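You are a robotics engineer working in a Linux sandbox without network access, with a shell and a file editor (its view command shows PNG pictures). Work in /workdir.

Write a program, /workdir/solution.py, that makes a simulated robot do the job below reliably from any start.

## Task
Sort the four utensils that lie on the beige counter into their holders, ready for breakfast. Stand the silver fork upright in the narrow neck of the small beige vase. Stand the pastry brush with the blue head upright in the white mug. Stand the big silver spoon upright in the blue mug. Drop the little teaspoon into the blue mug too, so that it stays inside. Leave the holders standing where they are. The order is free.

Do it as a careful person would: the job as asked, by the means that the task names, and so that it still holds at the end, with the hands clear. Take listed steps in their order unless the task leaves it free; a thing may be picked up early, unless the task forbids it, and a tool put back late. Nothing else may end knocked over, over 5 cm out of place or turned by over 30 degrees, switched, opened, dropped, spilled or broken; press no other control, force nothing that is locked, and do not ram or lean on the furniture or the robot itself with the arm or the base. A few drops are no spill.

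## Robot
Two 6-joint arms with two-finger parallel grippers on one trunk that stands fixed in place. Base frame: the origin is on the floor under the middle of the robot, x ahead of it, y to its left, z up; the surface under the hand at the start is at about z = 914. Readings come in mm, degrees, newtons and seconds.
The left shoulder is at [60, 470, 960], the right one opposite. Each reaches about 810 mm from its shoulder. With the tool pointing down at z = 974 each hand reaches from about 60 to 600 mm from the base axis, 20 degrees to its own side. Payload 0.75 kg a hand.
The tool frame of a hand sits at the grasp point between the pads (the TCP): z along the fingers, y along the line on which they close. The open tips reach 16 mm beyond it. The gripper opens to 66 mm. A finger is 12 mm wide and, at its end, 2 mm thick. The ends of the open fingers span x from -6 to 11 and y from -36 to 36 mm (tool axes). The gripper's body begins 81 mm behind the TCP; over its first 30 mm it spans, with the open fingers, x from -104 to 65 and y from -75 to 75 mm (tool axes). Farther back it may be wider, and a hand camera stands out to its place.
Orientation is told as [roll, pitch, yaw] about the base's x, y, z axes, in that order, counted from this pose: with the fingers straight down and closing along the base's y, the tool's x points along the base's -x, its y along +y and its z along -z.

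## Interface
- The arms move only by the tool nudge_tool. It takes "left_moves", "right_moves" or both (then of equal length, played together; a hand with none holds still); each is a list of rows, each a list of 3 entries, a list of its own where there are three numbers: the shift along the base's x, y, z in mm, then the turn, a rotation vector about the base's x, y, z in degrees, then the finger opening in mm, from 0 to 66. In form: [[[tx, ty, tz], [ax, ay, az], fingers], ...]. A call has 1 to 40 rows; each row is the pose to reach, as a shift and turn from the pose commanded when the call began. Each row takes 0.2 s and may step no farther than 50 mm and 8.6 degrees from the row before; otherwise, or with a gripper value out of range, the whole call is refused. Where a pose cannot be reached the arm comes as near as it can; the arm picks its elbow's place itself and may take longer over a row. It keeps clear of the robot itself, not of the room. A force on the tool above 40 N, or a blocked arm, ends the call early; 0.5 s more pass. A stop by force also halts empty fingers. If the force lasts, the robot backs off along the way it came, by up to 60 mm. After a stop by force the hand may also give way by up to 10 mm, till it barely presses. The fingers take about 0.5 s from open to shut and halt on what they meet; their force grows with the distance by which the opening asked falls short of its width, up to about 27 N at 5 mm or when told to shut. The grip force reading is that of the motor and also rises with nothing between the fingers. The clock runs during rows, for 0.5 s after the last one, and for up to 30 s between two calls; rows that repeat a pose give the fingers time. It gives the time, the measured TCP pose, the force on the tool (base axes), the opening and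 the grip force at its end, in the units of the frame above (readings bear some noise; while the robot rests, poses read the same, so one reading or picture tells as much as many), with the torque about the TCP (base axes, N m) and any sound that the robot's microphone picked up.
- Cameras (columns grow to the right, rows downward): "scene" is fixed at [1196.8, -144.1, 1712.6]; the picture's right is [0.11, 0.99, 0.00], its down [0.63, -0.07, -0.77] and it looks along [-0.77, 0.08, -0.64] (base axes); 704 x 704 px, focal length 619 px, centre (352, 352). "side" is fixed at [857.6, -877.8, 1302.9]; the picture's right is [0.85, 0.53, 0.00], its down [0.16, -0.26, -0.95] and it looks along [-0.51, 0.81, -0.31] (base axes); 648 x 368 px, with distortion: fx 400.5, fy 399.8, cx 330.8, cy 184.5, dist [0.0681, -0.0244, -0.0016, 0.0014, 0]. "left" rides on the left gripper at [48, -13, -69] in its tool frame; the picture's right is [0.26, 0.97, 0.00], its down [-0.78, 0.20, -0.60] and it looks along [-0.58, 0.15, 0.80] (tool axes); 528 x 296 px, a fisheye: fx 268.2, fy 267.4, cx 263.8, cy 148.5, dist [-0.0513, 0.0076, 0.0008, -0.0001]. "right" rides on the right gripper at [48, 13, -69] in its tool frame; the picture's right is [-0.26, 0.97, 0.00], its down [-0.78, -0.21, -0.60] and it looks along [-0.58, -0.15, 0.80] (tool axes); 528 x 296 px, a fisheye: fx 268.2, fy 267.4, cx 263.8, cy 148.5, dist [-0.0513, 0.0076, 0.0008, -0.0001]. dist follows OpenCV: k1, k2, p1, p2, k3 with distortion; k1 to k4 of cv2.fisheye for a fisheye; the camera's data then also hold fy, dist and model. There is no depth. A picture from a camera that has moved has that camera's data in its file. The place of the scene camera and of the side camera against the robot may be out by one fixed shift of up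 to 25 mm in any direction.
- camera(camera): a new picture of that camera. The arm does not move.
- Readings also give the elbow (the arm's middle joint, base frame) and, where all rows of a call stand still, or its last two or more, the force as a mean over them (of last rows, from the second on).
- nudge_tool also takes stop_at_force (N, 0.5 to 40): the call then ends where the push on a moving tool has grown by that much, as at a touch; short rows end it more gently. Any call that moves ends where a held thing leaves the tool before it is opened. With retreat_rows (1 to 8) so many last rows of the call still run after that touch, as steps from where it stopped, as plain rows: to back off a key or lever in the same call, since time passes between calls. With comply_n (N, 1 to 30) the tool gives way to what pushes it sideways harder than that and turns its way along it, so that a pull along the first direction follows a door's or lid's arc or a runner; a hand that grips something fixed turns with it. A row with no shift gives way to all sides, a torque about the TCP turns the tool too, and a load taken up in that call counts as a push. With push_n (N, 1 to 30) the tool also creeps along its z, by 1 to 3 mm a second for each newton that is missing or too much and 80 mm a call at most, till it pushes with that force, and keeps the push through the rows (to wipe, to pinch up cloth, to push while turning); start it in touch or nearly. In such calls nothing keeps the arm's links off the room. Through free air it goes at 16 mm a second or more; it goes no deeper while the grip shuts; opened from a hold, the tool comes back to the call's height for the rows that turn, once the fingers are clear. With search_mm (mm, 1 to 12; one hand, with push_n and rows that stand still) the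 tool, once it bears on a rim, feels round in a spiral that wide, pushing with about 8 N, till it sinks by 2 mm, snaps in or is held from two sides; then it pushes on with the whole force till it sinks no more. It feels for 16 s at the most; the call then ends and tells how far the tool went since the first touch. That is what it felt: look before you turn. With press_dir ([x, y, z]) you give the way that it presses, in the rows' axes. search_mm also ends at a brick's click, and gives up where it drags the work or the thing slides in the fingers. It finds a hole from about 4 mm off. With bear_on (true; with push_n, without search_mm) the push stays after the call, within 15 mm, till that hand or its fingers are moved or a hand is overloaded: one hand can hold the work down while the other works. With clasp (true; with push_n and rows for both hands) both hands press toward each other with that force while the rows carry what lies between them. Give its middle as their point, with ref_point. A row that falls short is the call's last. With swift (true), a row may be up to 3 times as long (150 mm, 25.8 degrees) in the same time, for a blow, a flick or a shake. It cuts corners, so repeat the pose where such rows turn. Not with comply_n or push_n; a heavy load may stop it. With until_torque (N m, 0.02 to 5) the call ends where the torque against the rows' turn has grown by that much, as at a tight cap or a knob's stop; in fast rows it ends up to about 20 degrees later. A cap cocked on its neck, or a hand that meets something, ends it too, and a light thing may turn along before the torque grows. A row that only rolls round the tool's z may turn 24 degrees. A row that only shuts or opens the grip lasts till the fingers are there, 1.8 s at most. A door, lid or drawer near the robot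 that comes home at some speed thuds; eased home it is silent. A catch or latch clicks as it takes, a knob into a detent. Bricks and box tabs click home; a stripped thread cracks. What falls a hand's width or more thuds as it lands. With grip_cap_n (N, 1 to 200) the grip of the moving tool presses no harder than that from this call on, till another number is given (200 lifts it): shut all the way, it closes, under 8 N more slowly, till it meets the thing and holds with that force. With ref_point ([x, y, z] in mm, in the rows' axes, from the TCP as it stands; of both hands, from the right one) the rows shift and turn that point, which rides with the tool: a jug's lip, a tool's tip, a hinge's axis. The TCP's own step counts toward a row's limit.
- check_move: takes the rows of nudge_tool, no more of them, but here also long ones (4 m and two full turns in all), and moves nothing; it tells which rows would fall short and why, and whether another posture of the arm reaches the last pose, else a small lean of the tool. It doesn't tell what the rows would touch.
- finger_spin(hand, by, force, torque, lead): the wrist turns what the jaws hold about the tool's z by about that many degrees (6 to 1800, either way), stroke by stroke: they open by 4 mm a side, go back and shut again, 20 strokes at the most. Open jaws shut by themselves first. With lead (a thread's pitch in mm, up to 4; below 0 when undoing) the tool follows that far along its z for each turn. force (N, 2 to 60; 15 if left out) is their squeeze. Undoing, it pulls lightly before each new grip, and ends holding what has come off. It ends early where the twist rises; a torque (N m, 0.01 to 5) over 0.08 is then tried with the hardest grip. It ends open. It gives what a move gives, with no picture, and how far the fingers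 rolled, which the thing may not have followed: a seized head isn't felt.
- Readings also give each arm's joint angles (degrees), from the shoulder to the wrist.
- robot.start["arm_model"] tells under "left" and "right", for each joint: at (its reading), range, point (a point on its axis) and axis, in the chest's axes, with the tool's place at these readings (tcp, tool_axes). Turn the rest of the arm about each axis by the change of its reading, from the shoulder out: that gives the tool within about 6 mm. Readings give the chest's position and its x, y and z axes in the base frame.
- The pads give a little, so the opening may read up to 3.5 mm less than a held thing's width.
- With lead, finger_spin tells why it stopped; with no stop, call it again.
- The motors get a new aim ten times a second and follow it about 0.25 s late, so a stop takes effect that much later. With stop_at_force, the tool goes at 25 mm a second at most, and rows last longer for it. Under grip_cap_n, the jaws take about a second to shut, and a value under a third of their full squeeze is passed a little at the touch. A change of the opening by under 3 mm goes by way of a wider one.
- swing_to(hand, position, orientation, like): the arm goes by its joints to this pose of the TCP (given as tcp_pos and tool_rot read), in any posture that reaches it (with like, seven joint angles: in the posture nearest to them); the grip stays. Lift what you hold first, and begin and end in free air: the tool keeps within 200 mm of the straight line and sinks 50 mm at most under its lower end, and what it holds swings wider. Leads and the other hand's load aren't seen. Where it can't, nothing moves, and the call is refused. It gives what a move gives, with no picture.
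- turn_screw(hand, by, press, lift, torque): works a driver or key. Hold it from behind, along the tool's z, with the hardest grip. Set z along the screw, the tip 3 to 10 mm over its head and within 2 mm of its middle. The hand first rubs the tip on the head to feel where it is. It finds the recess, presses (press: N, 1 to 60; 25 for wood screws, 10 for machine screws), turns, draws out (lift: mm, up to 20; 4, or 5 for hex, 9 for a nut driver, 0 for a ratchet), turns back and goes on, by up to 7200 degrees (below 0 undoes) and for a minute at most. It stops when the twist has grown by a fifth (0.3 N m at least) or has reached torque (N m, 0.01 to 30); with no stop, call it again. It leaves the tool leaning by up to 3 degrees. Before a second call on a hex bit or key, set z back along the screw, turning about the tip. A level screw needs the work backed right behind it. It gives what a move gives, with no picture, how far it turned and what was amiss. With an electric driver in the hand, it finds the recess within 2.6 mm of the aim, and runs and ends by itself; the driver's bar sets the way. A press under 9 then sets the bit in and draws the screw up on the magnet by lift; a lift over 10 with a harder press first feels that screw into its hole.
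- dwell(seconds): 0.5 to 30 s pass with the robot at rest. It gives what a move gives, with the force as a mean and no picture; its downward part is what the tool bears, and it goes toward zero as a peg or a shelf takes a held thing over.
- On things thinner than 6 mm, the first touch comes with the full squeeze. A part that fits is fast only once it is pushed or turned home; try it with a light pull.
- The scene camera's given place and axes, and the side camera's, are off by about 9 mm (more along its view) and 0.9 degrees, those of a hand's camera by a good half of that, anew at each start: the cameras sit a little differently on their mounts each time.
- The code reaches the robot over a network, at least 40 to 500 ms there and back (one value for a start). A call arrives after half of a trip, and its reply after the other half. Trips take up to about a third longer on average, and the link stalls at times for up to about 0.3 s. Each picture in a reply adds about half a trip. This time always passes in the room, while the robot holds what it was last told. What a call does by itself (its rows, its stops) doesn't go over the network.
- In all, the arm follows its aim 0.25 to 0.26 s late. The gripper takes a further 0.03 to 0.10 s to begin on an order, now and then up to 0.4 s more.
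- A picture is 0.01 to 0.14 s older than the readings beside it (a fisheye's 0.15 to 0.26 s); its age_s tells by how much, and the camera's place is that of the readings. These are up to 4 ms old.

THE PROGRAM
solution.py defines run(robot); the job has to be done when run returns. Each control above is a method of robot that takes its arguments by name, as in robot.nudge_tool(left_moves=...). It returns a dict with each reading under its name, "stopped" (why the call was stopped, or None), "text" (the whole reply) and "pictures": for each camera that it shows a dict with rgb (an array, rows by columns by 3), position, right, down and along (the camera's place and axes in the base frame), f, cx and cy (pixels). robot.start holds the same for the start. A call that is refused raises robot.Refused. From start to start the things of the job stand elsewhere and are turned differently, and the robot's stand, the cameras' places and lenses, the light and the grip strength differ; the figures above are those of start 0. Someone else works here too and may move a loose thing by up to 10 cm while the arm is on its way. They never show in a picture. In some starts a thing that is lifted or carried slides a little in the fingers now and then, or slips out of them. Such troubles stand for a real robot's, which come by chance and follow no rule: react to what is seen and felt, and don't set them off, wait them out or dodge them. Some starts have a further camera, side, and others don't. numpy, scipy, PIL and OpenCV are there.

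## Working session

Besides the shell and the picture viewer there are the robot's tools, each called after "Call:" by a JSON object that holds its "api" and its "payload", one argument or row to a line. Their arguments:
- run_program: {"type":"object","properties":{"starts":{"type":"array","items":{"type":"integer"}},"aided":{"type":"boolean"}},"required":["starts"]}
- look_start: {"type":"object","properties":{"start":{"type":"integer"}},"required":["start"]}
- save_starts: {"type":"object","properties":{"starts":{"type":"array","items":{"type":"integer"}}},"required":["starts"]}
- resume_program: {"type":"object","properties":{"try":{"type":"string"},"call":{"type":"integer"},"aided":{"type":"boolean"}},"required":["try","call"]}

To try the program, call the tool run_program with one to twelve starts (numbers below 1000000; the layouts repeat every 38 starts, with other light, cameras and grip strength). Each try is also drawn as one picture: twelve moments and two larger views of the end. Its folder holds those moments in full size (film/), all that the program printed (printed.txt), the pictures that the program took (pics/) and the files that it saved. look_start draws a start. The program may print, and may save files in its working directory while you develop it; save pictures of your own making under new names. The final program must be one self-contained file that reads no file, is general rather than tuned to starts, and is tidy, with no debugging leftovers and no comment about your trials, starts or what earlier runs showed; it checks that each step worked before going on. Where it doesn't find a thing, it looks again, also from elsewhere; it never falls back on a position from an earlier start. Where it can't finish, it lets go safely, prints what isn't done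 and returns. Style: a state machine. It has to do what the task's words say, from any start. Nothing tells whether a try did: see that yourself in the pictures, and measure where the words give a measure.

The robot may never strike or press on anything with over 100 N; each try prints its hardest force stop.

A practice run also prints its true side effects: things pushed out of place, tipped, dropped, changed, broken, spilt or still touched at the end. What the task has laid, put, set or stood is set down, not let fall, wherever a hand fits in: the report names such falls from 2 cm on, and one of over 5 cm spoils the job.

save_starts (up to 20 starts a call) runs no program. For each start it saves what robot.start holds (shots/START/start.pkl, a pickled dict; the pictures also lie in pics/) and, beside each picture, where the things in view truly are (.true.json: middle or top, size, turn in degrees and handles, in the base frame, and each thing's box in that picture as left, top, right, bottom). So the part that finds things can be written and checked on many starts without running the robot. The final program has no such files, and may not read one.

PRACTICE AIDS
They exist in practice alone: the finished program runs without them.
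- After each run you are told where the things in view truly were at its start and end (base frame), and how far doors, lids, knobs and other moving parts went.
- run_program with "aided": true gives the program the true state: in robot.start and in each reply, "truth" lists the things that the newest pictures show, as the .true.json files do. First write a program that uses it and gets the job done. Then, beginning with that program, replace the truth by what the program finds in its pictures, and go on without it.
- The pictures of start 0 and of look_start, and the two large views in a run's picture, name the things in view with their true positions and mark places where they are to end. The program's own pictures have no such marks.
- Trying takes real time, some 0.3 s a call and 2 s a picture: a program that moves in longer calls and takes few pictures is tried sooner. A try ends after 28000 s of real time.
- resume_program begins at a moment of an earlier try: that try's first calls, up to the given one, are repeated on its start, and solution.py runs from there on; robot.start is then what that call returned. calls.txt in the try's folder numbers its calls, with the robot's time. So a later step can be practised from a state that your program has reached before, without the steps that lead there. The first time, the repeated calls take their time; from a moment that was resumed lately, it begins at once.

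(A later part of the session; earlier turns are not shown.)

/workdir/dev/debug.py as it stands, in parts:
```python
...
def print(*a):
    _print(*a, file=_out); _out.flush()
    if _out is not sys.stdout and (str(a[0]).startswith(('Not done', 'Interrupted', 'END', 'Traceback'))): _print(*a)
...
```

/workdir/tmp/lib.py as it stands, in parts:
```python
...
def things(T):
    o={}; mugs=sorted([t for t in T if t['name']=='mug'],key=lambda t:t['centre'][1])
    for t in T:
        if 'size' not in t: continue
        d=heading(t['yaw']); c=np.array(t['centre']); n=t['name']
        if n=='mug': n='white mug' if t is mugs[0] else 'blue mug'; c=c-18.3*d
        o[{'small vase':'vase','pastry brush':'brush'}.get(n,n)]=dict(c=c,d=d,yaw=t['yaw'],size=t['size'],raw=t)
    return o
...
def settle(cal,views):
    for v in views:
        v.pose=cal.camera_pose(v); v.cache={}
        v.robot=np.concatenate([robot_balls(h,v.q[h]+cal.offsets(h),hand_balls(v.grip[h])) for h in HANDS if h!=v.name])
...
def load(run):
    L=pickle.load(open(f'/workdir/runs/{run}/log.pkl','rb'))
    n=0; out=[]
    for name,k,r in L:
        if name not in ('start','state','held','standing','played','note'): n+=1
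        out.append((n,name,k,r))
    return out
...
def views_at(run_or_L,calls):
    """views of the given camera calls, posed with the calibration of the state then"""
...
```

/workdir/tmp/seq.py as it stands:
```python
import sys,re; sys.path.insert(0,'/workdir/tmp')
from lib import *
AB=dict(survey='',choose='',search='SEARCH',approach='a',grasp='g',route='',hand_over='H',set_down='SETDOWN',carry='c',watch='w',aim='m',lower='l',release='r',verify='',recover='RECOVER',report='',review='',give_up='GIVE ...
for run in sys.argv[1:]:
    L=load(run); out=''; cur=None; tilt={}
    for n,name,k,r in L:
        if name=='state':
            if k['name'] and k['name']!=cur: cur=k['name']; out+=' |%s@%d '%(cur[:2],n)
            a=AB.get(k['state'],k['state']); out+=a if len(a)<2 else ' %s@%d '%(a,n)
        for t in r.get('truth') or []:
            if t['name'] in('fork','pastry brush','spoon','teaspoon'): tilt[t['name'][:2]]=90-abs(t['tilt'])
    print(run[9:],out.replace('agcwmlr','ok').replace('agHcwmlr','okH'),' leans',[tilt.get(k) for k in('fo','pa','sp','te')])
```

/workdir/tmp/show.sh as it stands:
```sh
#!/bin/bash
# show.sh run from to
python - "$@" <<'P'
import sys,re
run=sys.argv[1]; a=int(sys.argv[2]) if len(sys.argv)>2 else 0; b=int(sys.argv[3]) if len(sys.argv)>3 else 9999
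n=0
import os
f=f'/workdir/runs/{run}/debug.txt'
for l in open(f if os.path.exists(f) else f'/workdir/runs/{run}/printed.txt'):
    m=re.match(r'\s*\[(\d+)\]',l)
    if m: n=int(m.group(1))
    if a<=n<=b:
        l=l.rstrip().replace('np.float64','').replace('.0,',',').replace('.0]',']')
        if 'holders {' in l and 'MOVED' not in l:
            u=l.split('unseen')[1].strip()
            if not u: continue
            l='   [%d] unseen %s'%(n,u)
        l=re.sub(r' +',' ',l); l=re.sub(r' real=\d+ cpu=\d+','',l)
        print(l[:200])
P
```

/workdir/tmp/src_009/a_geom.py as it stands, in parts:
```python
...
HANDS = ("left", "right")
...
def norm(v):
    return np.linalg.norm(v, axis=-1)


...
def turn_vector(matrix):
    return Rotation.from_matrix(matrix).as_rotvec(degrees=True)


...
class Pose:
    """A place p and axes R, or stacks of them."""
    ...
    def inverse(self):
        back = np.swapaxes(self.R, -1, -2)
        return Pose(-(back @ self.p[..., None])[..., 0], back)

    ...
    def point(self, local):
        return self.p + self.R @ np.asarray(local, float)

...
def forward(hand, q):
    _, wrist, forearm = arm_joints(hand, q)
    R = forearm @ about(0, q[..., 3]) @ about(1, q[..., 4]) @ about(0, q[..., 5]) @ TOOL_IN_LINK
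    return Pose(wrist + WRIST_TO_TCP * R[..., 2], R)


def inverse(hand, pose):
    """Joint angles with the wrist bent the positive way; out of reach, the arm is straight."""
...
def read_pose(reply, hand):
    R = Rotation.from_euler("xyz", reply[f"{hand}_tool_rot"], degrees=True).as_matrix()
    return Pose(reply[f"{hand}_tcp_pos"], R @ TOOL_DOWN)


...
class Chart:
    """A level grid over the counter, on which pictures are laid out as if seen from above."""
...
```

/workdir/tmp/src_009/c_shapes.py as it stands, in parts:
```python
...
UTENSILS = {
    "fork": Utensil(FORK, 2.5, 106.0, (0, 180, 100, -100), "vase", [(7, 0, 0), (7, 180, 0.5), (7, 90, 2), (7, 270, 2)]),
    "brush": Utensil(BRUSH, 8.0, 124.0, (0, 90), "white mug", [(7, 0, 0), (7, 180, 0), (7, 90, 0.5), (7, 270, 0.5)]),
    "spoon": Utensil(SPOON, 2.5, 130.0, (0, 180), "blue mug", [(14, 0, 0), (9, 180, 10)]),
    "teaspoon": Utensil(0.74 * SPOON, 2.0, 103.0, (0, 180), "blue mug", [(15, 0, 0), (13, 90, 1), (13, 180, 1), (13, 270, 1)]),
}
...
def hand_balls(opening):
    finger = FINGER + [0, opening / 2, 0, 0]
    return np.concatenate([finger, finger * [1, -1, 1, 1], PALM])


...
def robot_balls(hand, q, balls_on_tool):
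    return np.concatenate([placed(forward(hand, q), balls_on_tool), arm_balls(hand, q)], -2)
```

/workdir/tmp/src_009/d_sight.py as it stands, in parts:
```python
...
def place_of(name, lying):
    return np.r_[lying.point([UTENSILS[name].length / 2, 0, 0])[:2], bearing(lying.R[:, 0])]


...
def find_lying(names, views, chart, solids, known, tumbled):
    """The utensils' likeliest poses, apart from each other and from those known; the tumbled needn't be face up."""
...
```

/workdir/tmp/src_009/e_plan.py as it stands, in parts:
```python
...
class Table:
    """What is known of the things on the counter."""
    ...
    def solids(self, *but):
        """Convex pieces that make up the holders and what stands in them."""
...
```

```bash
cd /workdir && cat tmp/lib.py tmp/pics.py; python tmp/pics.py 4 0.6 009_start79:115,116,122,123,129,130,134,135
```

```text
import glob, pickle, sys, json, time, os
sys.path.insert(0,'/workdir/tmp')
for _f in sorted(glob.glob('/workdir/src/[a-z]_*.py')): exec(compile(open(_f).read(),_f,'exec'))
from mont import mont
np.set_printoptions(suppress=True,linewidth=200,precision=2)
def things(T):
    o={}; mugs=sorted([t for t in T if t['name']=='mug'],key=lambda t:t['centre'][1])
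    for t in T:
        if 'size' not in t: continue
        d=heading(t['yaw']); c=np.array(t['centre']); n=t['name']
        if n=='mug': n='white mug' if t is mugs[0] else 'blue mug'; c=c-18.3*d
        o[{'small vase':'vase','pastry brush':'brush'}.get(n,n)]=dict(c=c,d=d,yaw=t['yaw'],size=t['size'],raw=t)
    return o
def make_views(L,cal):
    views=[]; last=L[0][2]
    for n,k,r in L:
        if 'right_tcp_pos' in r: last=r
        for name,p in r.get('pictures',{}).items():
            if name=='side': continue
            v=View(name,p); v.q={h:inverse(h,read_pose(last,h)) for h in HANDS}; v.truth=r.get('truth'); v.grip={h:last[h+'_grip_width'] for h in HANDS}
            if name in HANDS: v.joints=v.q[name]=inverse(name,v.stated@cal.mount[name].inverse())
            views.append(v)
    return views
def settle(cal,views):
    for v in views:
        v.pose=cal.camera_pose(v); v.cache={}
        v.robot=np.concatenate([robot_balls(h,v.q[h]+cal.offsets(h),hand_balls(v.grip[h])) for h in HANDS if h!=v.name])
def cached(run):
    if isinstance(run,int):
        start=pickle.load(open(f'/workdir/shots/{run}/start.pkl','rb')); L=[('start',{},start)]
        start['truth']=json.load(open(f'/workdir/shots/{run}/pics/000_scene.true.json'))['things']
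    else: L=pickle.load(open(f'/workdir/runs/{run}/log.pkl','rb')); start=L[0][2]
    cal=Calibration(start); views=make_views(L,cal); f=f'/workdir/tmp/cal_{run}.pkl'
    cal.scene=[v for v in views if v.name=='scene'][0]
    if not os.path.exists(f):
        cal.set_reference(cal.scene)
        for v in views:
            if v.name in HANDS: cal.learn(v)
        pickle.dump((cal.errors,None),open(f,'wb'))
    cal.errors=pickle.load(open(f,'rb'))[0]; settle(cal,views)
    return cal,views,start
def bgr(v): return np.ascontiguousarray(v.rgb[...,::-1])
def draw(im,v,pts,col=(0,255,0),S=1):
    for u in v.project(pts.reshape(-1,3)): 
        if abs(u).max()<3000: cv2.circle(im,(int((u[0]+.5)*S),int((u[1]+.5)*S)),1,col,-1)
def true_table(T):
    O=things(T); t=Table()
    for n,o in O.items():
        if n in HOLDERS:
            t.holders[n]=on_counter(o['c'][:2])
            if 'mug' in n: t.handles[n]=o['yaw']
        else: t.lying[n]=lying_at(UTENSILS[n],False)(np.r_[o['c'][:2],o['yaw']+180*('spoon' in n)])
    return t
def shot_truth(i): return json.load(open(f'/workdir/shots/{i}/pics/000_scene.true.json'))['things']
def load(run):
    L=pickle.load(open(f'/workdir/runs/{run}/log.pkl','rb'))
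    n=0; out=[]
    for name,k,r in L:
        if name not in ('start','state','held','standing','played','note'): n+=1
        out.append((n,name,k,r))
    return out
def rgb_of(p):
    return cv2.imdecode(p['rgb'],1) if p['rgb'].ndim<3 else p['rgb']
def views_at(run_or_L,calls):
    """views of the given camera calls, posed with the calibration of the state then"""
    L=load(run_or_L) if isinstance(run_or_L,str) else run_or_L
    cal=Calibration(L[0][3]); last=L[0][3]; out=[]
    nxt={}
    for n,name,k,r in L:
        if name=='state' and n<=max(calls): cal.errors=k['errors']; st=k
    for n,name,k,r in L:
        if 'right_tcp_pos' in r: last=r
        if name=='camera' and n in calls:
            c=k['camera']; p=dict(r['pictures'][c]); p['rgb']=rgb_of(p)
            v=View(c,p); v.q={h:inverse(h,read_pose(last,h)) for h in HANDS}; v.truth=r.get('truth'); v.grip={h:last[h+'_grip_width'] for h in HANDS}; v.n=n
            if c in HANDS: v.joints=v.q[c]=inverse(c,v.stated@cal.mount[c].inverse())
            out.append(v)
    settle(cal,out)
    return cal,out,st
import sys; sys.path.insert(0,'/workdir/tmp')
from lib import *
# pics.py cols scale run:call,call ...
cols=int(sys.argv[1]); S=float(sys.argv[2]); ims=[]; labs=[]
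for a in sys.argv[3:]:
    run,calls=a.split(':'); calls=[int(c) for c in calls.split(',')]
    L=load(run)
    for n,name,k,r in L:
        if name=='camera' and n in calls:
            c=k['camera']; im=np.ascontiguousarray(rgb_of(r['pictures'][c])[...,::-1])
            if c=='scene':
                T=things(L[0][3]['truth']) if L[0][3].get('truth') else None
                v=View(c,{**r['pictures'][c],'rgb':im}); u=v.project(np.array([480.,0,1020])).astype(int)
                x0=int(np.clip(u[0]-264,0,im.shape[1]-528)); y0=int(np.clip(u[1]-148,0,im.shape[0]-296)); im=im[y0:y0+296,x0:x0+528]
            ims.append(im); labs.append(f'{run} {n} {c}')
mont(ims,'/workdir/tmp/m.png',cols,S,labels=labs)
```

View /workdir/tmp/m.png

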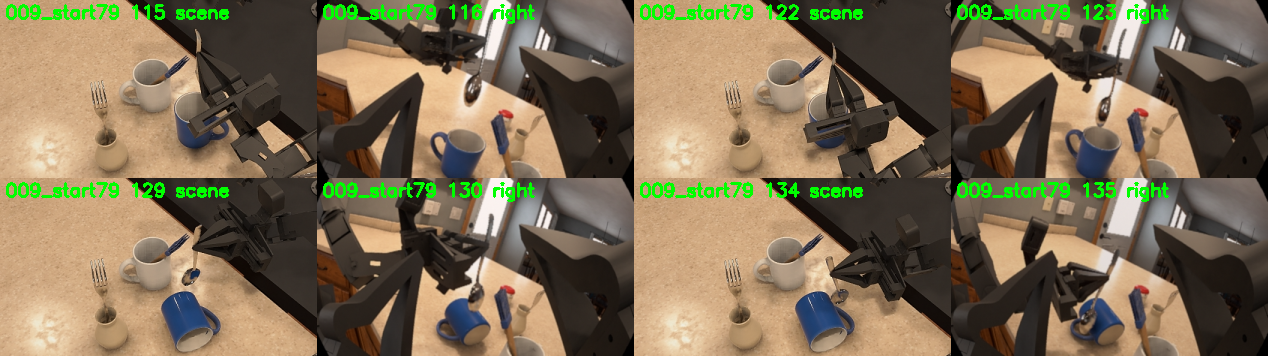

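```bash
cd /workdir && cat > tmp/t30.py <<'E'
import sys; sys.path.insert(0,'/workdir/tmp')
from lib import *
L=load('009_start79')
for n,name,k,r in L:
    if name=='held' and n==123: held=Pose(*k['found'])
    if name=='nudge_tool' and 121<=n<=128:
        q=inverse('left',read_pose(r,'left')); print(n,len(k['left_moves']),q.round(), read_pose(r,'left').p, r['left_contact_force'])
        if n==121: a=q
        if n==127: b=q
for q in np.linspace(a,b,11):
    t=forward('left',q); print(t.p.round(), t.point(held.p).round(), (robot_balls('left',q,hand_balls(2))[:,2]-robot_balls('left',q,hand_balls(2))[:,3]).min().round())
E
python tmp/t30.py; tmp/show.sh 009_start78 114 240
```

```text
121 6 [ -19.   27.   88. -107.  103.  112.] [ 419.2  148.9 1146.3] [1.3, 1.0, -8.4]
124 40 [-40.  13. 101.   0.  86.  -5.] [314.4 261.  929.4] [3.9, -13.7, 25.7]
125 40 [ -59.    4.  116.  115.   68. -125.] [ 432.3  171.9 1131.3] [7.2, -14.2, -4.5]
126 8 [ -62.    3.  118.  129.   65. -140.] [ 405.3  128.1 1157. ] [5.2, -11.4, -5.5]
127 3 [ -62.    3.  117.  130.   65. -141.] [ 403.1  125.5 1162.1] [0.2, -1.4, -10.3]
128 6 [ -62.    4.  119.  130.   67. -143.] [ 403.6  127.5 1147.8] [2.2, -0.1, 6.5]
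[ 419.  149. 1146.] [ 395.  138. 1023.] 958.0
[ 360.  127. 1074.] [313. 193. 977.] 959.0
[ 314.  142. 1003.] [266. 255. 972.] 960.0
[293. 185. 947.] [240. 293. 986.] 933.0
[301. 239. 915.] [225. 307. 989.] 900.0
[335. 286. 913.] [226. 313. 971.] 897.0
[381. 309. 939.] [256. 319. 942.] 925.0
[426. 302. 989.] [316. 312. 928.] 965.0
[ 451.  262. 1051.] [385. 273. 944.] 965.0
[ 445.  198. 1112.] [425. 195. 988.] 966.0
[ 403.  125. 1162.] [ 405.   96. 1040.] 966.0
 [114] standing brush [100. 7. 168.] q=0.65 seen=1.5 lean 11 az 94 | vs truth dc [ 1.9 -0.8 -1.8] z [ 920. 1122.5]/[921, 1126] tilt 79 yaw 96.0 (79,94)
[114] t=260 CHOOSE brush right [ 93.7 10.7 179.2]
 plan spoon Pick(cost=(12.274656840230774), hand='left', option=array([138.7, -30. , 0. , 0. ]))
[114] t=260 APPROACH spoon left [138.7 -30. 0. 0. ]
 [115] glide r vias 0 to [ 0. -19. 91. 0. 108. 0.] err [ 0.2 -0.2 0.3]
 [116] glide l vias 1 to [-19. 41. 42. 2. 68. -4.] err [ 0.8 1.8 -0.5]
 calib ties 15
 [118] lying q=0.77 | vs truth dc [1.4 0.7 0.6] z [915.5 931.8]/[914, 932] tilt 0 yaw 164.0 (0,-16)
 [118] found spoon q=0.77 seen=1.2 at [644.8 269.6 -15.8] up 1 | vs truth dc [1.8 0.7 0.6] z [915.5 931.8]/[914, 932] tilt 0 yaw 164.0 (0,-16)
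[118] t=276 GRASP spoon left [138.7 -30. 0. 0. ]
 [119] reach l [679.3 259.8 961.3] err [0.4 1. 0.6] 0.1 F [4, -0.6, 7.2] w 46.2
 [121] lying q=0.74 | vs truth dc [1. 1.6 0.6] z [915.5 931.8]/[914, 932] tilt 0 yaw 164.0 (0,-16)
 [122] reach l [679.2 260.3 947.3] err [-0. 0.2 -1.7] 0.3 F [26.2, -9.1, 0.7] w 28.8
 [124] reach l [678.8 260.4 933.3] err [-2.5 -5.5 -0.6] 0.4 F [-9.1, 3.2, 9.2] w 28.8
 [125] grip l 0 -> 9.5/33.1 F [-13.3, 4.4, 7.7] z 932.9
 [126] reach l [678.8 260.4 963.3] err [-0.5 -2.8 -7.8] 0.6 F [-27, 8.8, -5.2] w 9.5
 [127] reach l [ 667. 264.4 1013.3] err [ 0.3 0.9 -0.3] 0.4 F [1, 0.3, -9.1] w 9.5
[127] t=293 ROUTE spoon left None
[127] t=293 SET_DOWN spoon left None
 [128] glide l vias 1 to [ 13. 27. 65. -30. 81. 81.] err [-0.3 -0.5 -0.7]
 [129] reach l [595.3 486.7 946.2] err [ 0.3 -0.3 0.1] 0.2 F [3.8, 1.8, 6.2] w 9.4
 [131] reach l [594.8 486.6 932.4] err [ 0.7 -0.4 1.6] 0.7 F [2.4, -0.1, 6] w 9.4
 [133] grip l 46 -> 45.7/0.1 F [5.9, 1.3, -0.4] z 934.2
 [134] reach l [ 582.3 486.2 1012.4] err [0.6 1.7 0. ] 0.2 F [4.3, 1, -6.7] w 45.7
[134] t=316 CHOOSE spoon left None
 plan spoon Pick(cost=(0.0), hand='left', option=array([130., 0., 0., 0.]))
[134] t=316 APPROACH spoon left [130. 0. 0. 0.]
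 [135] glide l vias 0 to [ 2. 36. 46. 0. 98. 67.] err [-0.1 -0.2 -0. ]
 calib ties 16
 [137] lying q=0.66 | vs truth dc [ 0.4 -0.5 0.6] z [915.5 931.8]/[913, 933] tilt 4 yaw 113.0 (0,-67)
 [137] found spoon q=0.66 seen=1.5 at [582.8 517.4 -66.8] up 1 | vs truth dc [ 0.8 -0.6 0.6] z [915.5 931.8]/[913, 933] tilt 4 yaw 113.0 (0,-67)
[137] t=319 GRASP spoon left [130. 0. 0. 0.]
 [138] reach l [596.5 485. 958.3] err [-0.3 -0.3 0.5] 0.3 F [1.7, 0.5, 5.7] w 45.7
 [140] lying q=0.60 | vs truth dc [ 1.4 -1.7 0.6] z [915.5 931.8]/[913, 933] tilt 4 yaw 113.0 (0,-67)
 [141] reach l [598.1 483.8 944.3] err [ 0.4 0. -0.5] 0.4 F [27.8, 0.2, 2.9] w 28.4
 [143] reach l [597.5 483.7 930.3] err [0.8 0.8 0.5] 0.2 F [-14.8, -0.1, 4.1] w 28.8
 [144] grip l 0 -> 9.1/32.2 F [-5.8, -0.6, 7.9] z 930.7
 [145] reach l [597.5 483.7 960.3] err [ 0.2 1.3 -0.7] 0.3 F [-3.5, 0.4, -8.8] w 9.1
 [146] reach l [ 585. 483.4 1010.3] err [ 0.3 0.8 -2.3] 0.3 F [-0.8, -0.2, -9.1] w 9.1
[146] t=337 ROUTE spoon left None
[146] t=337 CARRY spoon left [80. 14. 0. 0.]
 [147] glide l vias 2 to [ -15. 27. 72. -104. 87. 100.] err [-1.4 -0.4 -1.1]
[147] t=345 WATCH spoon left [80. 14. 0. 0.]
 [148] glide r vias 0 to [ 70. 21. 49. -19. 73. 39.] err [-0.3 -0.3 -2.2]
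[148] t=350 AIM spoon left [80. 14. 0. 0.]
 [150] held q=0.71 seen=1.2 foot moved [ 3.5 2. -0.3] tcp-in-utensil [133.1 1. 15.5] w=9.2 | vs truth dc [ 1.1 0.2 -0.5] z [1070.5 1257.2]/[1069, 1258] tilt 104 yaw -101.0 (76,79)
 [150] held q=0.64 seen=1.2 foot moved [ 0.5 -0.2 -13.6] tcp-in-utensil [130.5 -1.2 -1.7] w=9.2 | vs truth dc [ 1.6 -1.1 1.5] z [1072.5 1258. ]/[1069, 1258] tilt 104 yaw -101.0 (82,80)
 [151] reach l [ 494.7 153.8 1160.3] err [ 1.3 0.5 -0.4] 0.4 F [-20, 4.6, -2] w 9.2
[151] t=357 LOWER spoon left [80. 14. 0. 0.]
 [152] reach l [ 494.7 153.8 1145.3] err [ 0.8 1. -0.5] 0.2 F [4, -1.6, 3.7] w 9.2
 [154] held q=0.62 seen=1.4 foot moved [ 1.4 0.6 -0.8] tcp-in-utensil [134.2 1.4 16.9] w=9.2 | vs truth dc [ 0.8 -0.3 -1.5] z [1014.1 1201.5]/[1014, 1204] tilt 103 yaw -98.0 (78,84)
 [154] held q=0.44 seen=1.5 foot moved [ -5.4 -1.4 -35.8] tcp-in-utensil [131.6 -2.8 3.8] w=9.2 | vs truth dc [ 2.3 9.1 -1.5] z [1013. 1201.8]/[1014, 1204] tilt 103 yaw -98.0 (87,158)
 [155] reach l [ 495.4 155.7 1144. ] err [ 1.1 -0.2 -0.7] 0.6 F [22.4, -6.4, -2.4] w 9.2
 [156] reach l [ 495.8 158. 1116. ] err [-1.7 -0.4 0.7] 0.5 F [1.2, -0.6, 3.6] w 9.2
 [157] reach l [ 496.2 160.2 1080. ] err [ 0.6 -0.2 -0.5] 0.2 F [2.9, -1.9, 5.1] w 9.2
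 [159] held q=0.59 seen=1.1 foot moved [ 0.1 -2.3 -0.3] tcp-in-utensil [134.1 1.3 17.7] w=9.2 | vs truth dc [ 0.7 0.2 -1.3] z [ 949.4 1136.6]/[949, 1138] tilt 104 yaw -101.0 (77,79)
 [159] held q=0.47 seen=1.1 foot moved [-17.5 -0.3 -46. ] tcp-in-utensil [124.5 -0.5 -1.3] w=9.2 | vs truth dc [3.6 9.1 4.4] z [ 954. 1143.2]/[949, 1138] tilt 104 yaw -101.0 (83,-122)
 [160] reach l [ 493.3 158.8 1062.8] err [ 0.3 -0.4 0.3] 0.4 F [18.6, -4.1, -6.7] w 9.2
 [162] reach l [ 495.8 158.2 1049.7] err [ 0.5 -0.4 -0.7] 0.5 F [-8.9, 2.2, 4.1] w 9.2
[162] t=375 RELEASE spoon left [80. 14. 0. 0.]
 [164] grip l 15 -> 15.4/0.0 F [0.8, -0.8, -2.6] z 1049.2
 [165] grip l 46 -> 46.0/0.0 F [0, -0.6, -2.4] z 1049.4
 [166] reach l [ 507.6 206. 1051.6] err [-0. 0.6 -0.8] 0.3 F [-7.1, -1, -3.4] w 46.0
[166] t=382 VERIFY spoon left [80. 14. 0. 0.]
 [169] standing spoon [80. 14. 0.] q=0.56 seen=1.9 lean 14 az 82 | vs truth dc [ 0.1 -1.8 -1.2] z [ 920. 1104.5]/[920, 1106] tilt 107 yaw -100.0 (73,82)
[169] t=382 CHOOSE spoon left [81.5 17.7 -3.1]
 plan teaspoon Pick(cost=(3.032889548665086), hand='left', option=array([103., 20., 0., 0.]))
[169] t=382 APPROACH teaspoon left [103. 20. 0. 0.]
 [170] glide r vias 0 to [ 0. -19. 91. 0. 108. 0.] err [-0.5 1.6 -0.6]
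 [172] glide l vias 0 to [ -3. 21. 72. -18. 95. -65.] err [ 1. 0.9 -0.8]
 calib ties 17
 [174] lying q=0.59 | vs truth dc [0.3 1.1 0.1] z [915.1 927.1]/[914, 928] tilt 0 yaw -118.0 (0,63)
 [174] found teaspoon q=0.43 seen=1.7 at [489.1 355.9 59.4] up 1 | vs truth dc [2.1 5.9 0.1] z [915.1 927.1]/[914, 928] tilt 0 yaw -118.0 (0,59)
[174] t=401 GRASP teaspoon left [103. 20. 0. 0.]
 [175] reach l [504.5 384.9 959.4] err [-0.5 -0.2 1. ] 0.5 F [2.5, 0.9, 6.4] w 46.0
 [177] lying q=0.58 | vs truth dc [1.2 3. 0.1] z [915.1 927.1]/[914, 928] tilt 0 yaw -118.0 (0,62)
 [180] reach l [506.9 386.3 945.3] err [-0.4 -1. -0.2] 0.2 F [-14.3, 1.2, -3] w 26.0
 [182] reach l [506.2 386.4 931.4] err [-0.5 -0.9 -0.8] 0.4 F [-15.4, 0.8, 1.1] w 26.0
 [183] grip l 0 -> 6.8/33.2 F [-2, 1.3, 6.9] z 930.5
 [184] reach l [506.2 386.4 961.4] err [0.5 0.1 2. ] 0.3 F [6.1, -0.6, -4] w 6.8
 [185] reach l [ 493.9 388.7 1011.4] err [ 0.7 0.2 -1.4] 0.2 F [0.9, -0.7, -9.2] w 6.8
[185] t=421 ROUTE teaspoon left None
[185] t=421 CARRY teaspoon left [200. 15. 0. 0.]
 [186] glide l vias 2 to [-66. 25. 68. 87. 86. -94.] err [-1. 1.8 5.4]
[186] t=429 WATCH teaspoon left [200. 15. 0. 0.]
 [187] glide r vias 0 to [26. 20. 76. 99. 62. 73.] err [ 1. -0.5 -0.5]
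[187] t=435 AIM teaspoon left [200. 15. 0. 0.]
 [189] unseen {'white mug'}
 [189] held q=0.65 seen=1.5 foot moved [1. 3.1 0.7] tcp-in-utensil [107.9 -0.3 17.3] w=6.8 | vs truth dc [1.3 0.4 0.9] z [1080.2 1216.4]/[1078, 1216] tilt 107 yaw 19.0 (73,-154)
 [191] reach l [ 442.4 99. 1131.8] err [ 0.2 -0.4 -0.5] 0.7 F [3.6, -5.5, -4.5] w 6.8
[191] t=441 LOWER teaspoon left [200. 15. 0. 0.]
 [192] reach l [ 442.4 99. 1116.8] err [-1.1 0.5 1.5] 0.4 F [1.4, -1.7, 5] w 6.8
 [194] unseen {'white mug'}
 [194] held q=0.58 seen=1.0 foot moved [-3.7 -4.8 5. ] tcp-in-utensil [107.1 2.4 18.2] w=6.8 | vs truth dc [ 4.4 -2.1 3.5] z [1020.7 1155. ]/[1015, 1153] tilt 108 yaw 15.0 (69,-161)
 [195] reach l [ 440.9 101.6 1113.8] err [-1.2 -0.6 -1.8] 0.3 F [-1.1, -0.3, -8.3] w 6.8
 [196] reach l [ 438.7 100.8 1085.8] err [0.8 1.4 0.3] 0.3 F [0.5, -2.1, 4.7] w 6.8
 [197] reach l [ 442.3 102.1 1049.8] err [ 1.3 -0.5 0.3] 0.3 F [-0.5, -3.2, 4.4] w 6.8
 [199] unseen {'white mug'}
 [199] held q=0.34 seen=0.5 foot moved [ 0.8 2. -1. ] tcp-in-utensil [107.1 2.1 19.2] w=6.8 | vs truth dc [5. 0.1 3. ] z [ 950. 1086.7]/[946, 1085] tilt 105 yaw 16.0 (73,-158)
 [200] reach l [ 439.7 103.1 1042.9] err [ 0.5 -1.4 -0.7] 0.4 F [7.5, -17.5, -3.1] w 6.8
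 [202] reach l [ 440.5 101.3 1030. ] err [ 0.6 -1.4 -0.5] 0.5 F [-0.5, 3.9, 3.5] w 6.8
[202] t=455 RELEASE teaspoon left [200. 15. 0. 0.]
 [204] grip l 13 -> 12.8/0.1 F [2.4, -6.3, -1.8] z 1029.5
 [205] grip l 46 -> 45.7/0.0 F [-1, 1.5, -2.3] z 1029.7
 [206] reach l [ 394.3 82.3 1041.9] err [-0.8 0.6 2.3] 0.6 F [0.2, 3.2, -6] w 45.7
[206] t=462 VERIFY teaspoon left [200. 15. 0. 0.]
 [209] unseen {'white mug'}
 [209] standing teaspoon [200. 15. 0.] q=0.47 seen=0.3 lean 15 az -161 | vs truth dc [ 2.7 0.6 -1.5] z [ 919.9 1055.7]/[920, 1059] tilt 106 yaw 13.0 (72,-159)
[209] t=462 CHOOSE teaspoon left [200. 15. 0. 0.]
[209] t=462 SEARCH None left None
 [210] glide l vias 1 to [ 0. -19. 91. 0. 108. 0.] err [ 0.7 0.2 -1.3]
 [211] glide r vias 0 to [ 0. -19. 91. 0. 108. 0.] err [ 0.5 -0. 0.7]
 [213] glide l vias 0 to [ -41. 16. 51. -5. 61. -156.] err [-0.7 0.3 -1. ]
 [215] glide l vias 0 to [ 7. -7. 84. -34. 59. -122.] err [ 1.6 0.9 -0.6]
 [217] glide l vias 0 to [ 0. -19. 91. 0. 108. 0.] err [ 0.1 -0.2 -1. ]
 [218] glide r vias 0 to [ 29. 23. 47. 47. 80. 109.] err [-0.2 -0.6 0.3]
 [220] glide r vias 0 to [ 19. 3. 58. 15. 92. 137.] err [-0.7 0.5 -0.3]
 [222] glide r vias 0 to [ 0. -19. 91. 0. 108. 0.] err [-0.1 1. -0.9]
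 calib ties 21 [ 2.8 13.7 -21.8 0.1 -0.7 -0.1 1. -0. -0.1 -2.4 0. -2. -4.8 3.2 5.9 -0.3 -0.1 -0. -0.2 0.1 -0.3 1.1 0.1 0.2 8.8 0. 0.9 -0.1 -0.3 0. ]
 [222] standing teaspoon [200. 15. 0.] q=0.25 seen=1.7 lean 15 az -163 | vs truth dc [ 3.7 1.9 -1.7] z [ 919.9 1055.4]/[920, 1059] tilt 106 yaw 13.0 (71,-161)
 [222] found teaspoon q=0.50 seen=0.5 at [ 486.1 -666.6 9.5] up -1 | vs truth dc [ 26.1 -772.8 -70.2] z [915. 924.6]/[920, 1059] tilt 106 yaw 13.0 (-8,10)
[222] t=507 CHOOSE None left None
 plan teaspoon Pick(cost=(3.5425723592822767), hand='right', option=array([103., 10., 0., 0.]))
[222] t=507 APPROACH teaspoon right [103. 10. 0. 0.]
 [223] glide r vias 1 to [-20. 34. 50. -5. 105. -31.] err [-0.8 -0.5 0.4]
 calib ties 21
 [225] lying q=0.41 | vs truth dc [ 42.4 -775.3 -70.2] z [915. 924.6]/[920, 1059] tilt 106 yaw 13.0 (-8,2)
 [225] found teaspoon q=0.39 seen=1.5 at [ 518.3 -669.1 0.8] up -1 | vs truth dc [ 58.3 -775.1 -70.2] z [915. 924.6]/[920, 1059] tilt 106 yaw 13.0 (-8,1)
[225] t=528 CHOOSE teaspoon right [200. 15. 0. 0.]
 plan teaspoon Pick(cost=(3.838626643797259), hand='right', option=array([103., 10., -7., 0.]))
[225] t=528 APPROACH teaspoon right [103. 10. -7. 0.]
 [226] glide r vias 0 to [-18. 37. 44. -10. 105. -22.] err [ 1.3 0.9 -0.4]
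 calib ties 21
 [228] lying q=0.52 | vs truth dc [ 34.8 -774. -70.2] z [915. 924.6]/[920, 1059] tilt 106 yaw 13.0 (-8,0)
 [228] found teaspoon q=0.41 seen=1.4 at [ 532.5 -666.8 -1.1] up 1 | vs truth dc [ 73.5 -772.8 -67.9] z [915.1 927.1]/[920, 1059] tilt 106 yaw 13.0 (0,-1)
[228] t=533 GRASP teaspoon right [103. 10. -7. 0.]
 [229] reach r [ 529.5 -666. 959.6] err [ 0.6 0.7 -1.9] 0.3 F [4, -1.6, 4.9] w 45.4
 [231] lying q=0.52 | vs truth dc [ 45.3 -773.9 -70.2] z [915. 924.6]/[920, 1059] tilt 106 yaw 13.0 (-8,1)
 [232] reach r [ 540.5 -665.8 945.6] err [-0.7 0. 0.6] 0.3 F [-0.3, 0.9, 5.1] w 26.6
 [234] reach r [ 540. -665.6 931.6] err [ 0.8 -0.8 1.1] 0.6 F [-17.3, 6.6, 4.2] w 26.6
 [235] grip r 0 -> 0.1/25.2 F [-16.2, 7, 5.7] z 931.1
 [236] grip r 46 -> 46.0/0.1 F [-1.2, 0.5, 1.2] z 934.2
 [237] reach r [ 528.4 -660.9 1011.6] err [2.3 0.5 1.3] 0.5 F [-3.8, 1.3, -8.5] w 46.0
[237] t=551 APPROACH teaspoon right [103. 10. -7. 0.]
 [238] glide r vias 0 to [-18. 39. 42. -10. 107. -21.] err [-1.2 0.2 0.1]
 calib ties 21
 [240] lying q=0.54 | vs truth dc [ 30.3 -774.2 -70.2] z [915. 924.6]/[920, 1059] tilt 106 yaw 13.0 (-8,1)
 [240] found teaspoon q=0.41 seen=1.4 at [ 533.1 -667. -0.8] up 1 | vs truth dc [ 74.1 -773. -67.9] z [915.1 927.1]/[920, 1059] tilt 106 yaw 13.0 (0,-1)
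[240] t=552 GRASP teaspoon right [103. 10. -7. 0.]
```

```bash
cd /workdir && cat > tmp/t31.py <<'E'
import sys,re; sys.path.insert(0,'/workdir/tmp')
from lib import *
out=[]
for run in sorted(glob.glob('/workdir/runs/00[89]_*')):
    run=os.path.basename(run); txt=open(f'/workdir/runs/{run}/debug.txt').read()
    glides={int(m) for m in re.findall(r'\[(\d+)\] glide',txt)}; reaches={int(m) for m in re.findall(r'\[(\d+)\] reach',txt)}
    L=load(run); last=L[0][3]; st=None; inglide=False
    calls=[(n,name,k,r) for n,name,k,r in L if name in('nudge_tool','state')]
    for i,(n,name,k,r) in enumerate(calls):
        if name=='state': st=k['state']; continue
        if n in reaches and n not in glides:
            for h in HANDS:
                if h+'_moves' in k:
                    a,b=inverse(h,read_pose(last,h)),inverse(h,read_pose(r,h))
                    P=forward(h,np.array([a,(a+b)/2,b]))
                    out.append((abs(a-b).max(),norm(P.p[1]-(P.p[0]+P.p[2])/2),norm(turn_vector(P.R[0]@P.R[2].T)),norm(P.p[0]-P.p[2]),run,n,st))
        last=r
for k in range(3):
    print('by',k); [print('  %.0f deg joint, bulge %.1f, turn %.0f, dist %.0f %s %s %s'%o) for o in sorted(out,key=lambda o:-o[k])[:10]]
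print(len(out))
E
python tmp/t31.py; python tmp/pics.py 3 0.8 009_start78:207,208,209,212,214,216,219,221,225
```

```text
by 0
  95 deg joint, bulge 52.7, turn 75, dist 204 009_start79 176 aim
  32 deg joint, bulge 3.7, turn 5, dist 50 008_start93 39 aim
  25 deg joint, bulge 2.1, turn 3, dist 48 008_start89 39 aim
  25 deg joint, bulge 2.7, turn 1, dist 82 009_start82 250 lower
  24 deg joint, bulge 4.8, turn 14, dist 44 008_start89 76 aim
  23 deg joint, bulge 4.4, turn 1, dist 78 008_start91 66 lower
  22 deg joint, bulge 3.2, turn 2, dist 39 008_start78 115 aim
  22 deg joint, bulge 2.4, turn 3, dist 44 008_start76 39 aim
  22 deg joint, bulge 4.5, turn 1, dist 86 008_start87 66 lower
  21 deg joint, bulge 3.9, turn 1, dist 79 008_start91 56 lower
by 1
  95 deg joint, bulge 52.7, turn 75, dist 204 009_start79 176 aim
  24 deg joint, bulge 4.8, turn 14, dist 44 008_start89 76 aim
  22 deg joint, bulge 4.5, turn 1, dist 86 008_start87 66 lower
  23 deg joint, bulge 4.4, turn 1, dist 78 008_start91 66 lower
  21 deg joint, bulge 3.9, turn 1, dist 79 008_start91 56 lower
  32 deg joint, bulge 3.7, turn 5, dist 50 008_start93 39 aim
  22 deg joint, bulge 3.2, turn 2, dist 39 008_start78 115 aim
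  25 deg joint, bulge 2.7, turn 1, dist 82 009_start82 250 lower
  15 deg joint, bulge 2.6, turn 16, dist 42 008_start79 184 aim
  16 deg joint, bulge 2.5, turn 14, dist 47 009_start122 148 aim
by 2
  95 deg joint, bulge 52.7, turn 75, dist 204 009_start79 176 aim
  15 deg joint, bulge 2.6, turn 16, dist 42 008_start79 184 aim
  13 deg joint, bulge 1.6, turn 15, dist 49 008_start79 236 aim
  14 deg joint, bulge 2.4, turn 15, dist 45 009_start79 117 aim
  16 deg joint, bulge 2.5, turn 14, dist 47 009_start122 148 aim
  16 deg joint, bulge 1.9, turn 14, dist 14 008_start79 286 lower
  24 deg joint, bulge 4.8, turn 14, dist 44 008_start89 76 aim
  17 deg joint, bulge 1.1, turn 12, dist 40 008_start78 154 hand_over
  17 deg joint, bulge 2.4, turn 12, dist 49 009_start82 241 aim
  12 deg joint, bulge 1.4, turn 12, dist 11 008_start82 267 lower
1503
```

View /workdir/tmp/m.png

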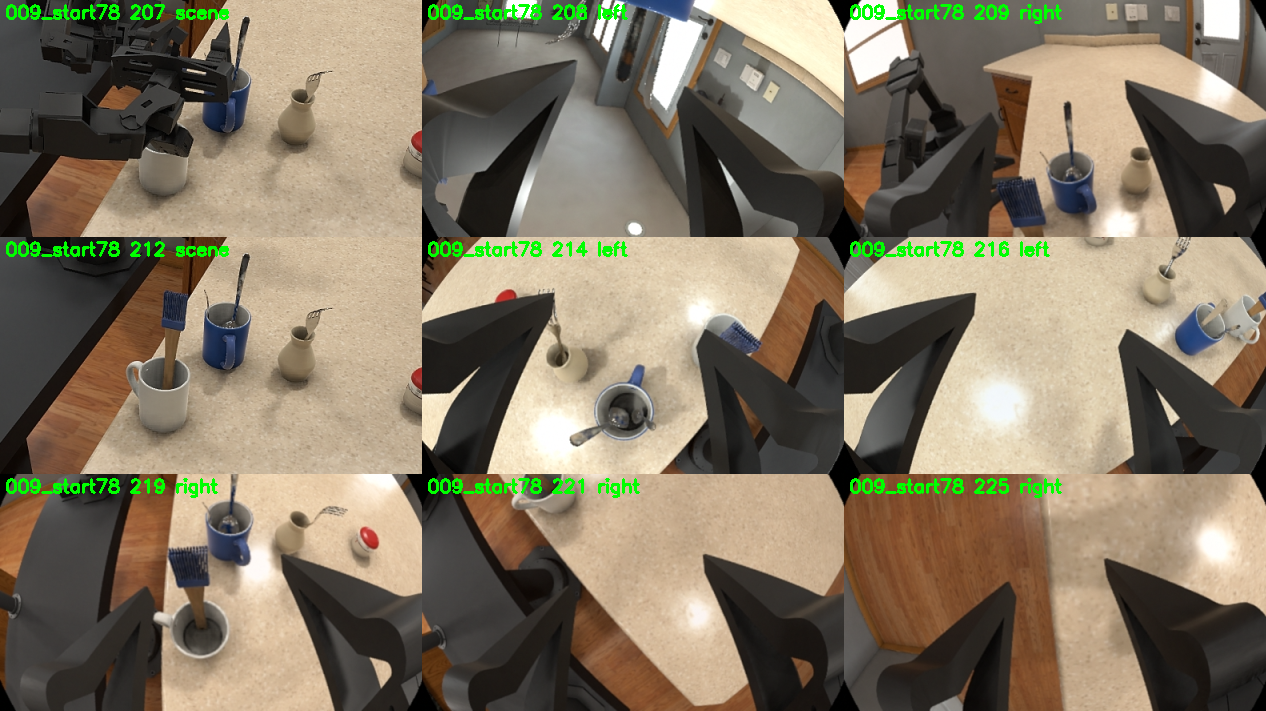

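```bash
cd /workdir && cat > tmp/t32.py <<'E'
# best false lying candidates in search/survey/review views (true ones excluded as 'known')
import sys,re; sys.path.insert(0,'/workdir/tmp')
from lib import *
def groups(L,states):
    out=[]; cur=None
    for n,name,k,r in L:
        if name=='state':
            if cur and cur[1]: out.append((*cur,k))
            cur=(k['state'],[]) if k['state'] in states else None
        elif name=='camera' and cur: cur[1].append(n)
    return out
def table_of(st):
    return Table(st['edge'],dict(st['holders']),dict(st['handles']),{n:Pose(*p) for n,p in st['lying'].items()},{n:Pose(*p) for n,p in st['standing'].items()})
if __name__=='__main__':
  for run in sys.argv[2:]:
    L=load(run)
    for state,calls,after in groups(L,sys.argv[1].split(',')):
        cal,views,_=views_at(L,calls); cal.errors=after['errors']; settle(cal,views); t=table_of(after)
        truth={}
        for v in views: truth.update(things(v.truth or []))
        real={n:p for n,p in t.lying.items() if n in truth and norm(place_of(n,p)[:2]-truth[n]['c'][:2])<25}
        ch=Chart(3.0,(t.edge+15,-750.),(930.,750.))
        f=find_lying(list(UTENSILS),views,ch,t.solids(),real,set(UTENSILS))
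        g=find_lying(list(real),views,ch,t.solids(),{},set(UTENSILS)) if real else {}
        print(run,state,calls[0],'false',' '.join('%s %.2f/%.1f %s'%(n[:2],s.quality,s.seen,place_of(n,s.pose).round()) for n,s in f.items() if s.quality>.33),'| true',' '.join('%s %.2f/%.1f%s'%(n[:2],s.quality,s.seen,'' if norm(place_of(n,s.pose)[:2]-truth[n]['c'][:2])<25 else 'WRONG') for n,s in g.items()),flush=True)
E
R=$(cd runs; ls -d 00[89]_*); (python tmp/t32.py search $(echo $R | tr ' ' '\n' | grep 008) > tmp/o2.txt 2>&1 &  python tmp/t32.py search $(echo $R | tr ' ' '\n' | grep 009| grep -v start79) > tmp/o3.txt 2>&1; wait); cat tmp/o2.txt tmp/o3.txt; python tmp/seq.py $R | cut -c1-200
```

```text
008_start79 search 68 false  | true br 0.78/2.4 sp 0.66/2.4 te 0.75/1.8
008_start79 search 95 false br 0.73/3.0 [ 505. -186. -166.] | true sp 0.73/2.7 te 0.78/2.2
008_start79 search 108 false sp 0.35/2.9 [ 512. -174. -173.] | true sp 0.70/3.2 te 0.79/2.4 br 0.67/2.5
008_start79 search 204 false  | true te 0.72/2.1 sp 0.67/1.5
008_start82 search 39 false br 0.37/2.4 [ 482. -148. -102.] | true br 0.80/2.9 sp 0.75/2.6 te 0.75/2.5 fo 0.76/2.0
008_start82 search 108 false  | true sp 0.73/2.0 te 0.74/1.9 br 0.81/2.8
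008_start82 search 138 false  | true sp 0.62/2.8 te 0.73/3.3 br 0.80/2.8
008_start82 search 171 false br 0.69/2.3 [466.  45.  73.] | true sp 0.73/2.6 te 0.68/2.3
008_start82 search 182 false br 0.72/2.1 [466.  44.  73.] | true sp 0.70/2.7 te 0.71/2.2
008_start82 search 193 false br 0.75/2.9 [466.  43.  73.] | true sp 0.67/3.2 te 0.73/2.5
008_start91 search 110 false  | true sp 0.63/3.1 te 0.68/2.5 br 0.78/2.3
008_start91 search 238 false  | true te 0.52/1.9
009_start115 search 156 false  | true te 0.66/2.0 sp 0.67/1.9
009_start122 search 118 false  | true te 0.67/1.6 sp 0.55/2.7
009_start78 search 212 false fo 0.37/0.7 [ 410. -668.  126.] sp 0.47/0.4 [ 520. -704.  -27.] te 0.50/0.5 [ 486. -667.   10.] | true 
009_start82 search 40 false br 0.35/2.4 [ 484. -148. -103.] | true br 0.80/2.9 sp 0.74/2.6 te 0.75/2.5 fo 0.75/2.0
009_start82 search 70 false  | true br 0.78/2.6 sp 0.70/1.9 te 0.68/2.5 fo 0.72/2.3
009_start82 search 211 false  | true te 0.57/2.2
76  |fo@22 ok |br@58 ok |sp@94 okH |te@146 ok  leans [-19, -7, -13, -19]
77  |fo@22 okH |br@74 agaok |sp@121 ok |te@157 ok  leans [-19, 10, -8, -20]
78  |fo@22 agaokH |br@85 agcwmlmcwmlr |sp@133 agHcwm RECOVER@168 cwmlr |te@196 ok  leans [-19, 6, 20, -19]
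79  |fo@22 ok SEARCH@65  |br@78 ag RECOVER@90  SEARCH@93  SEARCH@107 agcwmcwmlr |sp@164 agcwmlm SETDOWN@190 a SEARCH@202 ok |te@254 ok  leans [-18, -3, 34, -10]
81  |fo@22 ok |br@62 ok |sp@98 ok |te@136 ok  leans [-11, -13, -16, -20]
82  |fo@22 ag RECOVER@33  SEARCH@37 ok |br@88 agc RECOVER@103  SEARCH@106 ag RECOVER@132  SEARCH@136 agc RECOVER@166  SEARCH@169  SEARCH@181  SEARCH@192  |sp@203 ok |te@239 ok  leans [-20, 0, -14, 16]
83  |fo@22 okH |br@72 ok |sp@110 ok |te@148 ok  leans [27, -10, -16, -18]
86  |fo@22 ok |br@58 ok |sp@95 ok |te@138 agcwmcwmlr  leans [-19, -9, -16, -2]
87  |fo@22 agHcwmlmcwmcwmlr |br@105 ok |sp@142 agaok |te@192 ok  leans [-19, -10, -15, 10]
89  |fo@22 ok |br@58 ok |sp@95 okH |te@149 agaok  leans [-8, -9, -14, -19]
91  |fo@22 agcwmcwmlmlmlr |br@91 ag RECOVER@104  SEARCH@108 ok |sp@159 ag SETDOWN@172 ok |te@217 ag RECOVER@232  SEARCH@236 ok  leans [27, -9, -12, -20]
93  |fo@22 ok |br@62 agaok |sp@108 ok |te@145 ok  leans [-19, 8, -15, -20]
115  |fo@22 agH SETDOWN@38 aokH |br@101 ok |sp@138 ag RECOVER@150  SEARCH@154 ok |te@201 ok  leans [-12, 7, -16, 12]
118  |fo@22 okH |br@74 ok |sp@112 ok |te@150 ok  leans [27, -10, -15, -17]
122  |fo@22 ok |br@60 ok |sp@97 agc RECOVER@113  SEARCH@116 ok |te@171 ok  leans [-19, -9, -18, -19]
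123  |fo@22 okH |br@77 ok |sp@119 ok |te@157 ok  leans [13, -9, -17, -18]
126  |fo@22 ok |br@59 ok |sp@97 ok |te@134 ok  leans [-19, -9, -18, -18]
128  |fo@22 ok |br@61 ok |sp@100 ok |te@140 ok  leans [-19, 10, -15, -19]
130  |fo@22 ok |br@62 ok |sp@99 ag SETDOWN@113 ok |te@158 ok  leans [-13, -9, -13, -20]
132  |fo@22 ok |br@62 ok |sp@99 ok |te@135 ok  leans [-19, 8, -15, -19]
133  |fo@22 ok |br@58 ok |sp@95 ok |te@134 ok  leans [-19, -15, -15, 1]
78  |fo@22 okH |br@75 ok |sp@114 ag SETDOWN@127 ok |te@169 ok SEARCH@209 aagagagagagagagagagagagagag GIVEUP@383   leans [-19, 11, -17, -16]
79  |fo@22 ok |br@59 ok |sp@97 agcwmlmlmwmwm SETDOWN@145 aok SEARCH@196  |te@210 aagcwmwmwm SETDOWN@236 aaaag RECOVER@265  SEARCH@269 agcwmwmwm SETDOWN@304 aagcwmwmwm SETDOWN@339 aagcwmwmwm SETDOWN@37
82  |fo@22 ag RECOVER@34  SEARCH@38 ag RECOVER@65  SEARCH@68 ok |br@119 ok |sp@155 ok |te@193 ag RECOVER@205  SEARCH@209 agcwmlmcwmcwmlr  leans [-19, -9, -17, -20]
```

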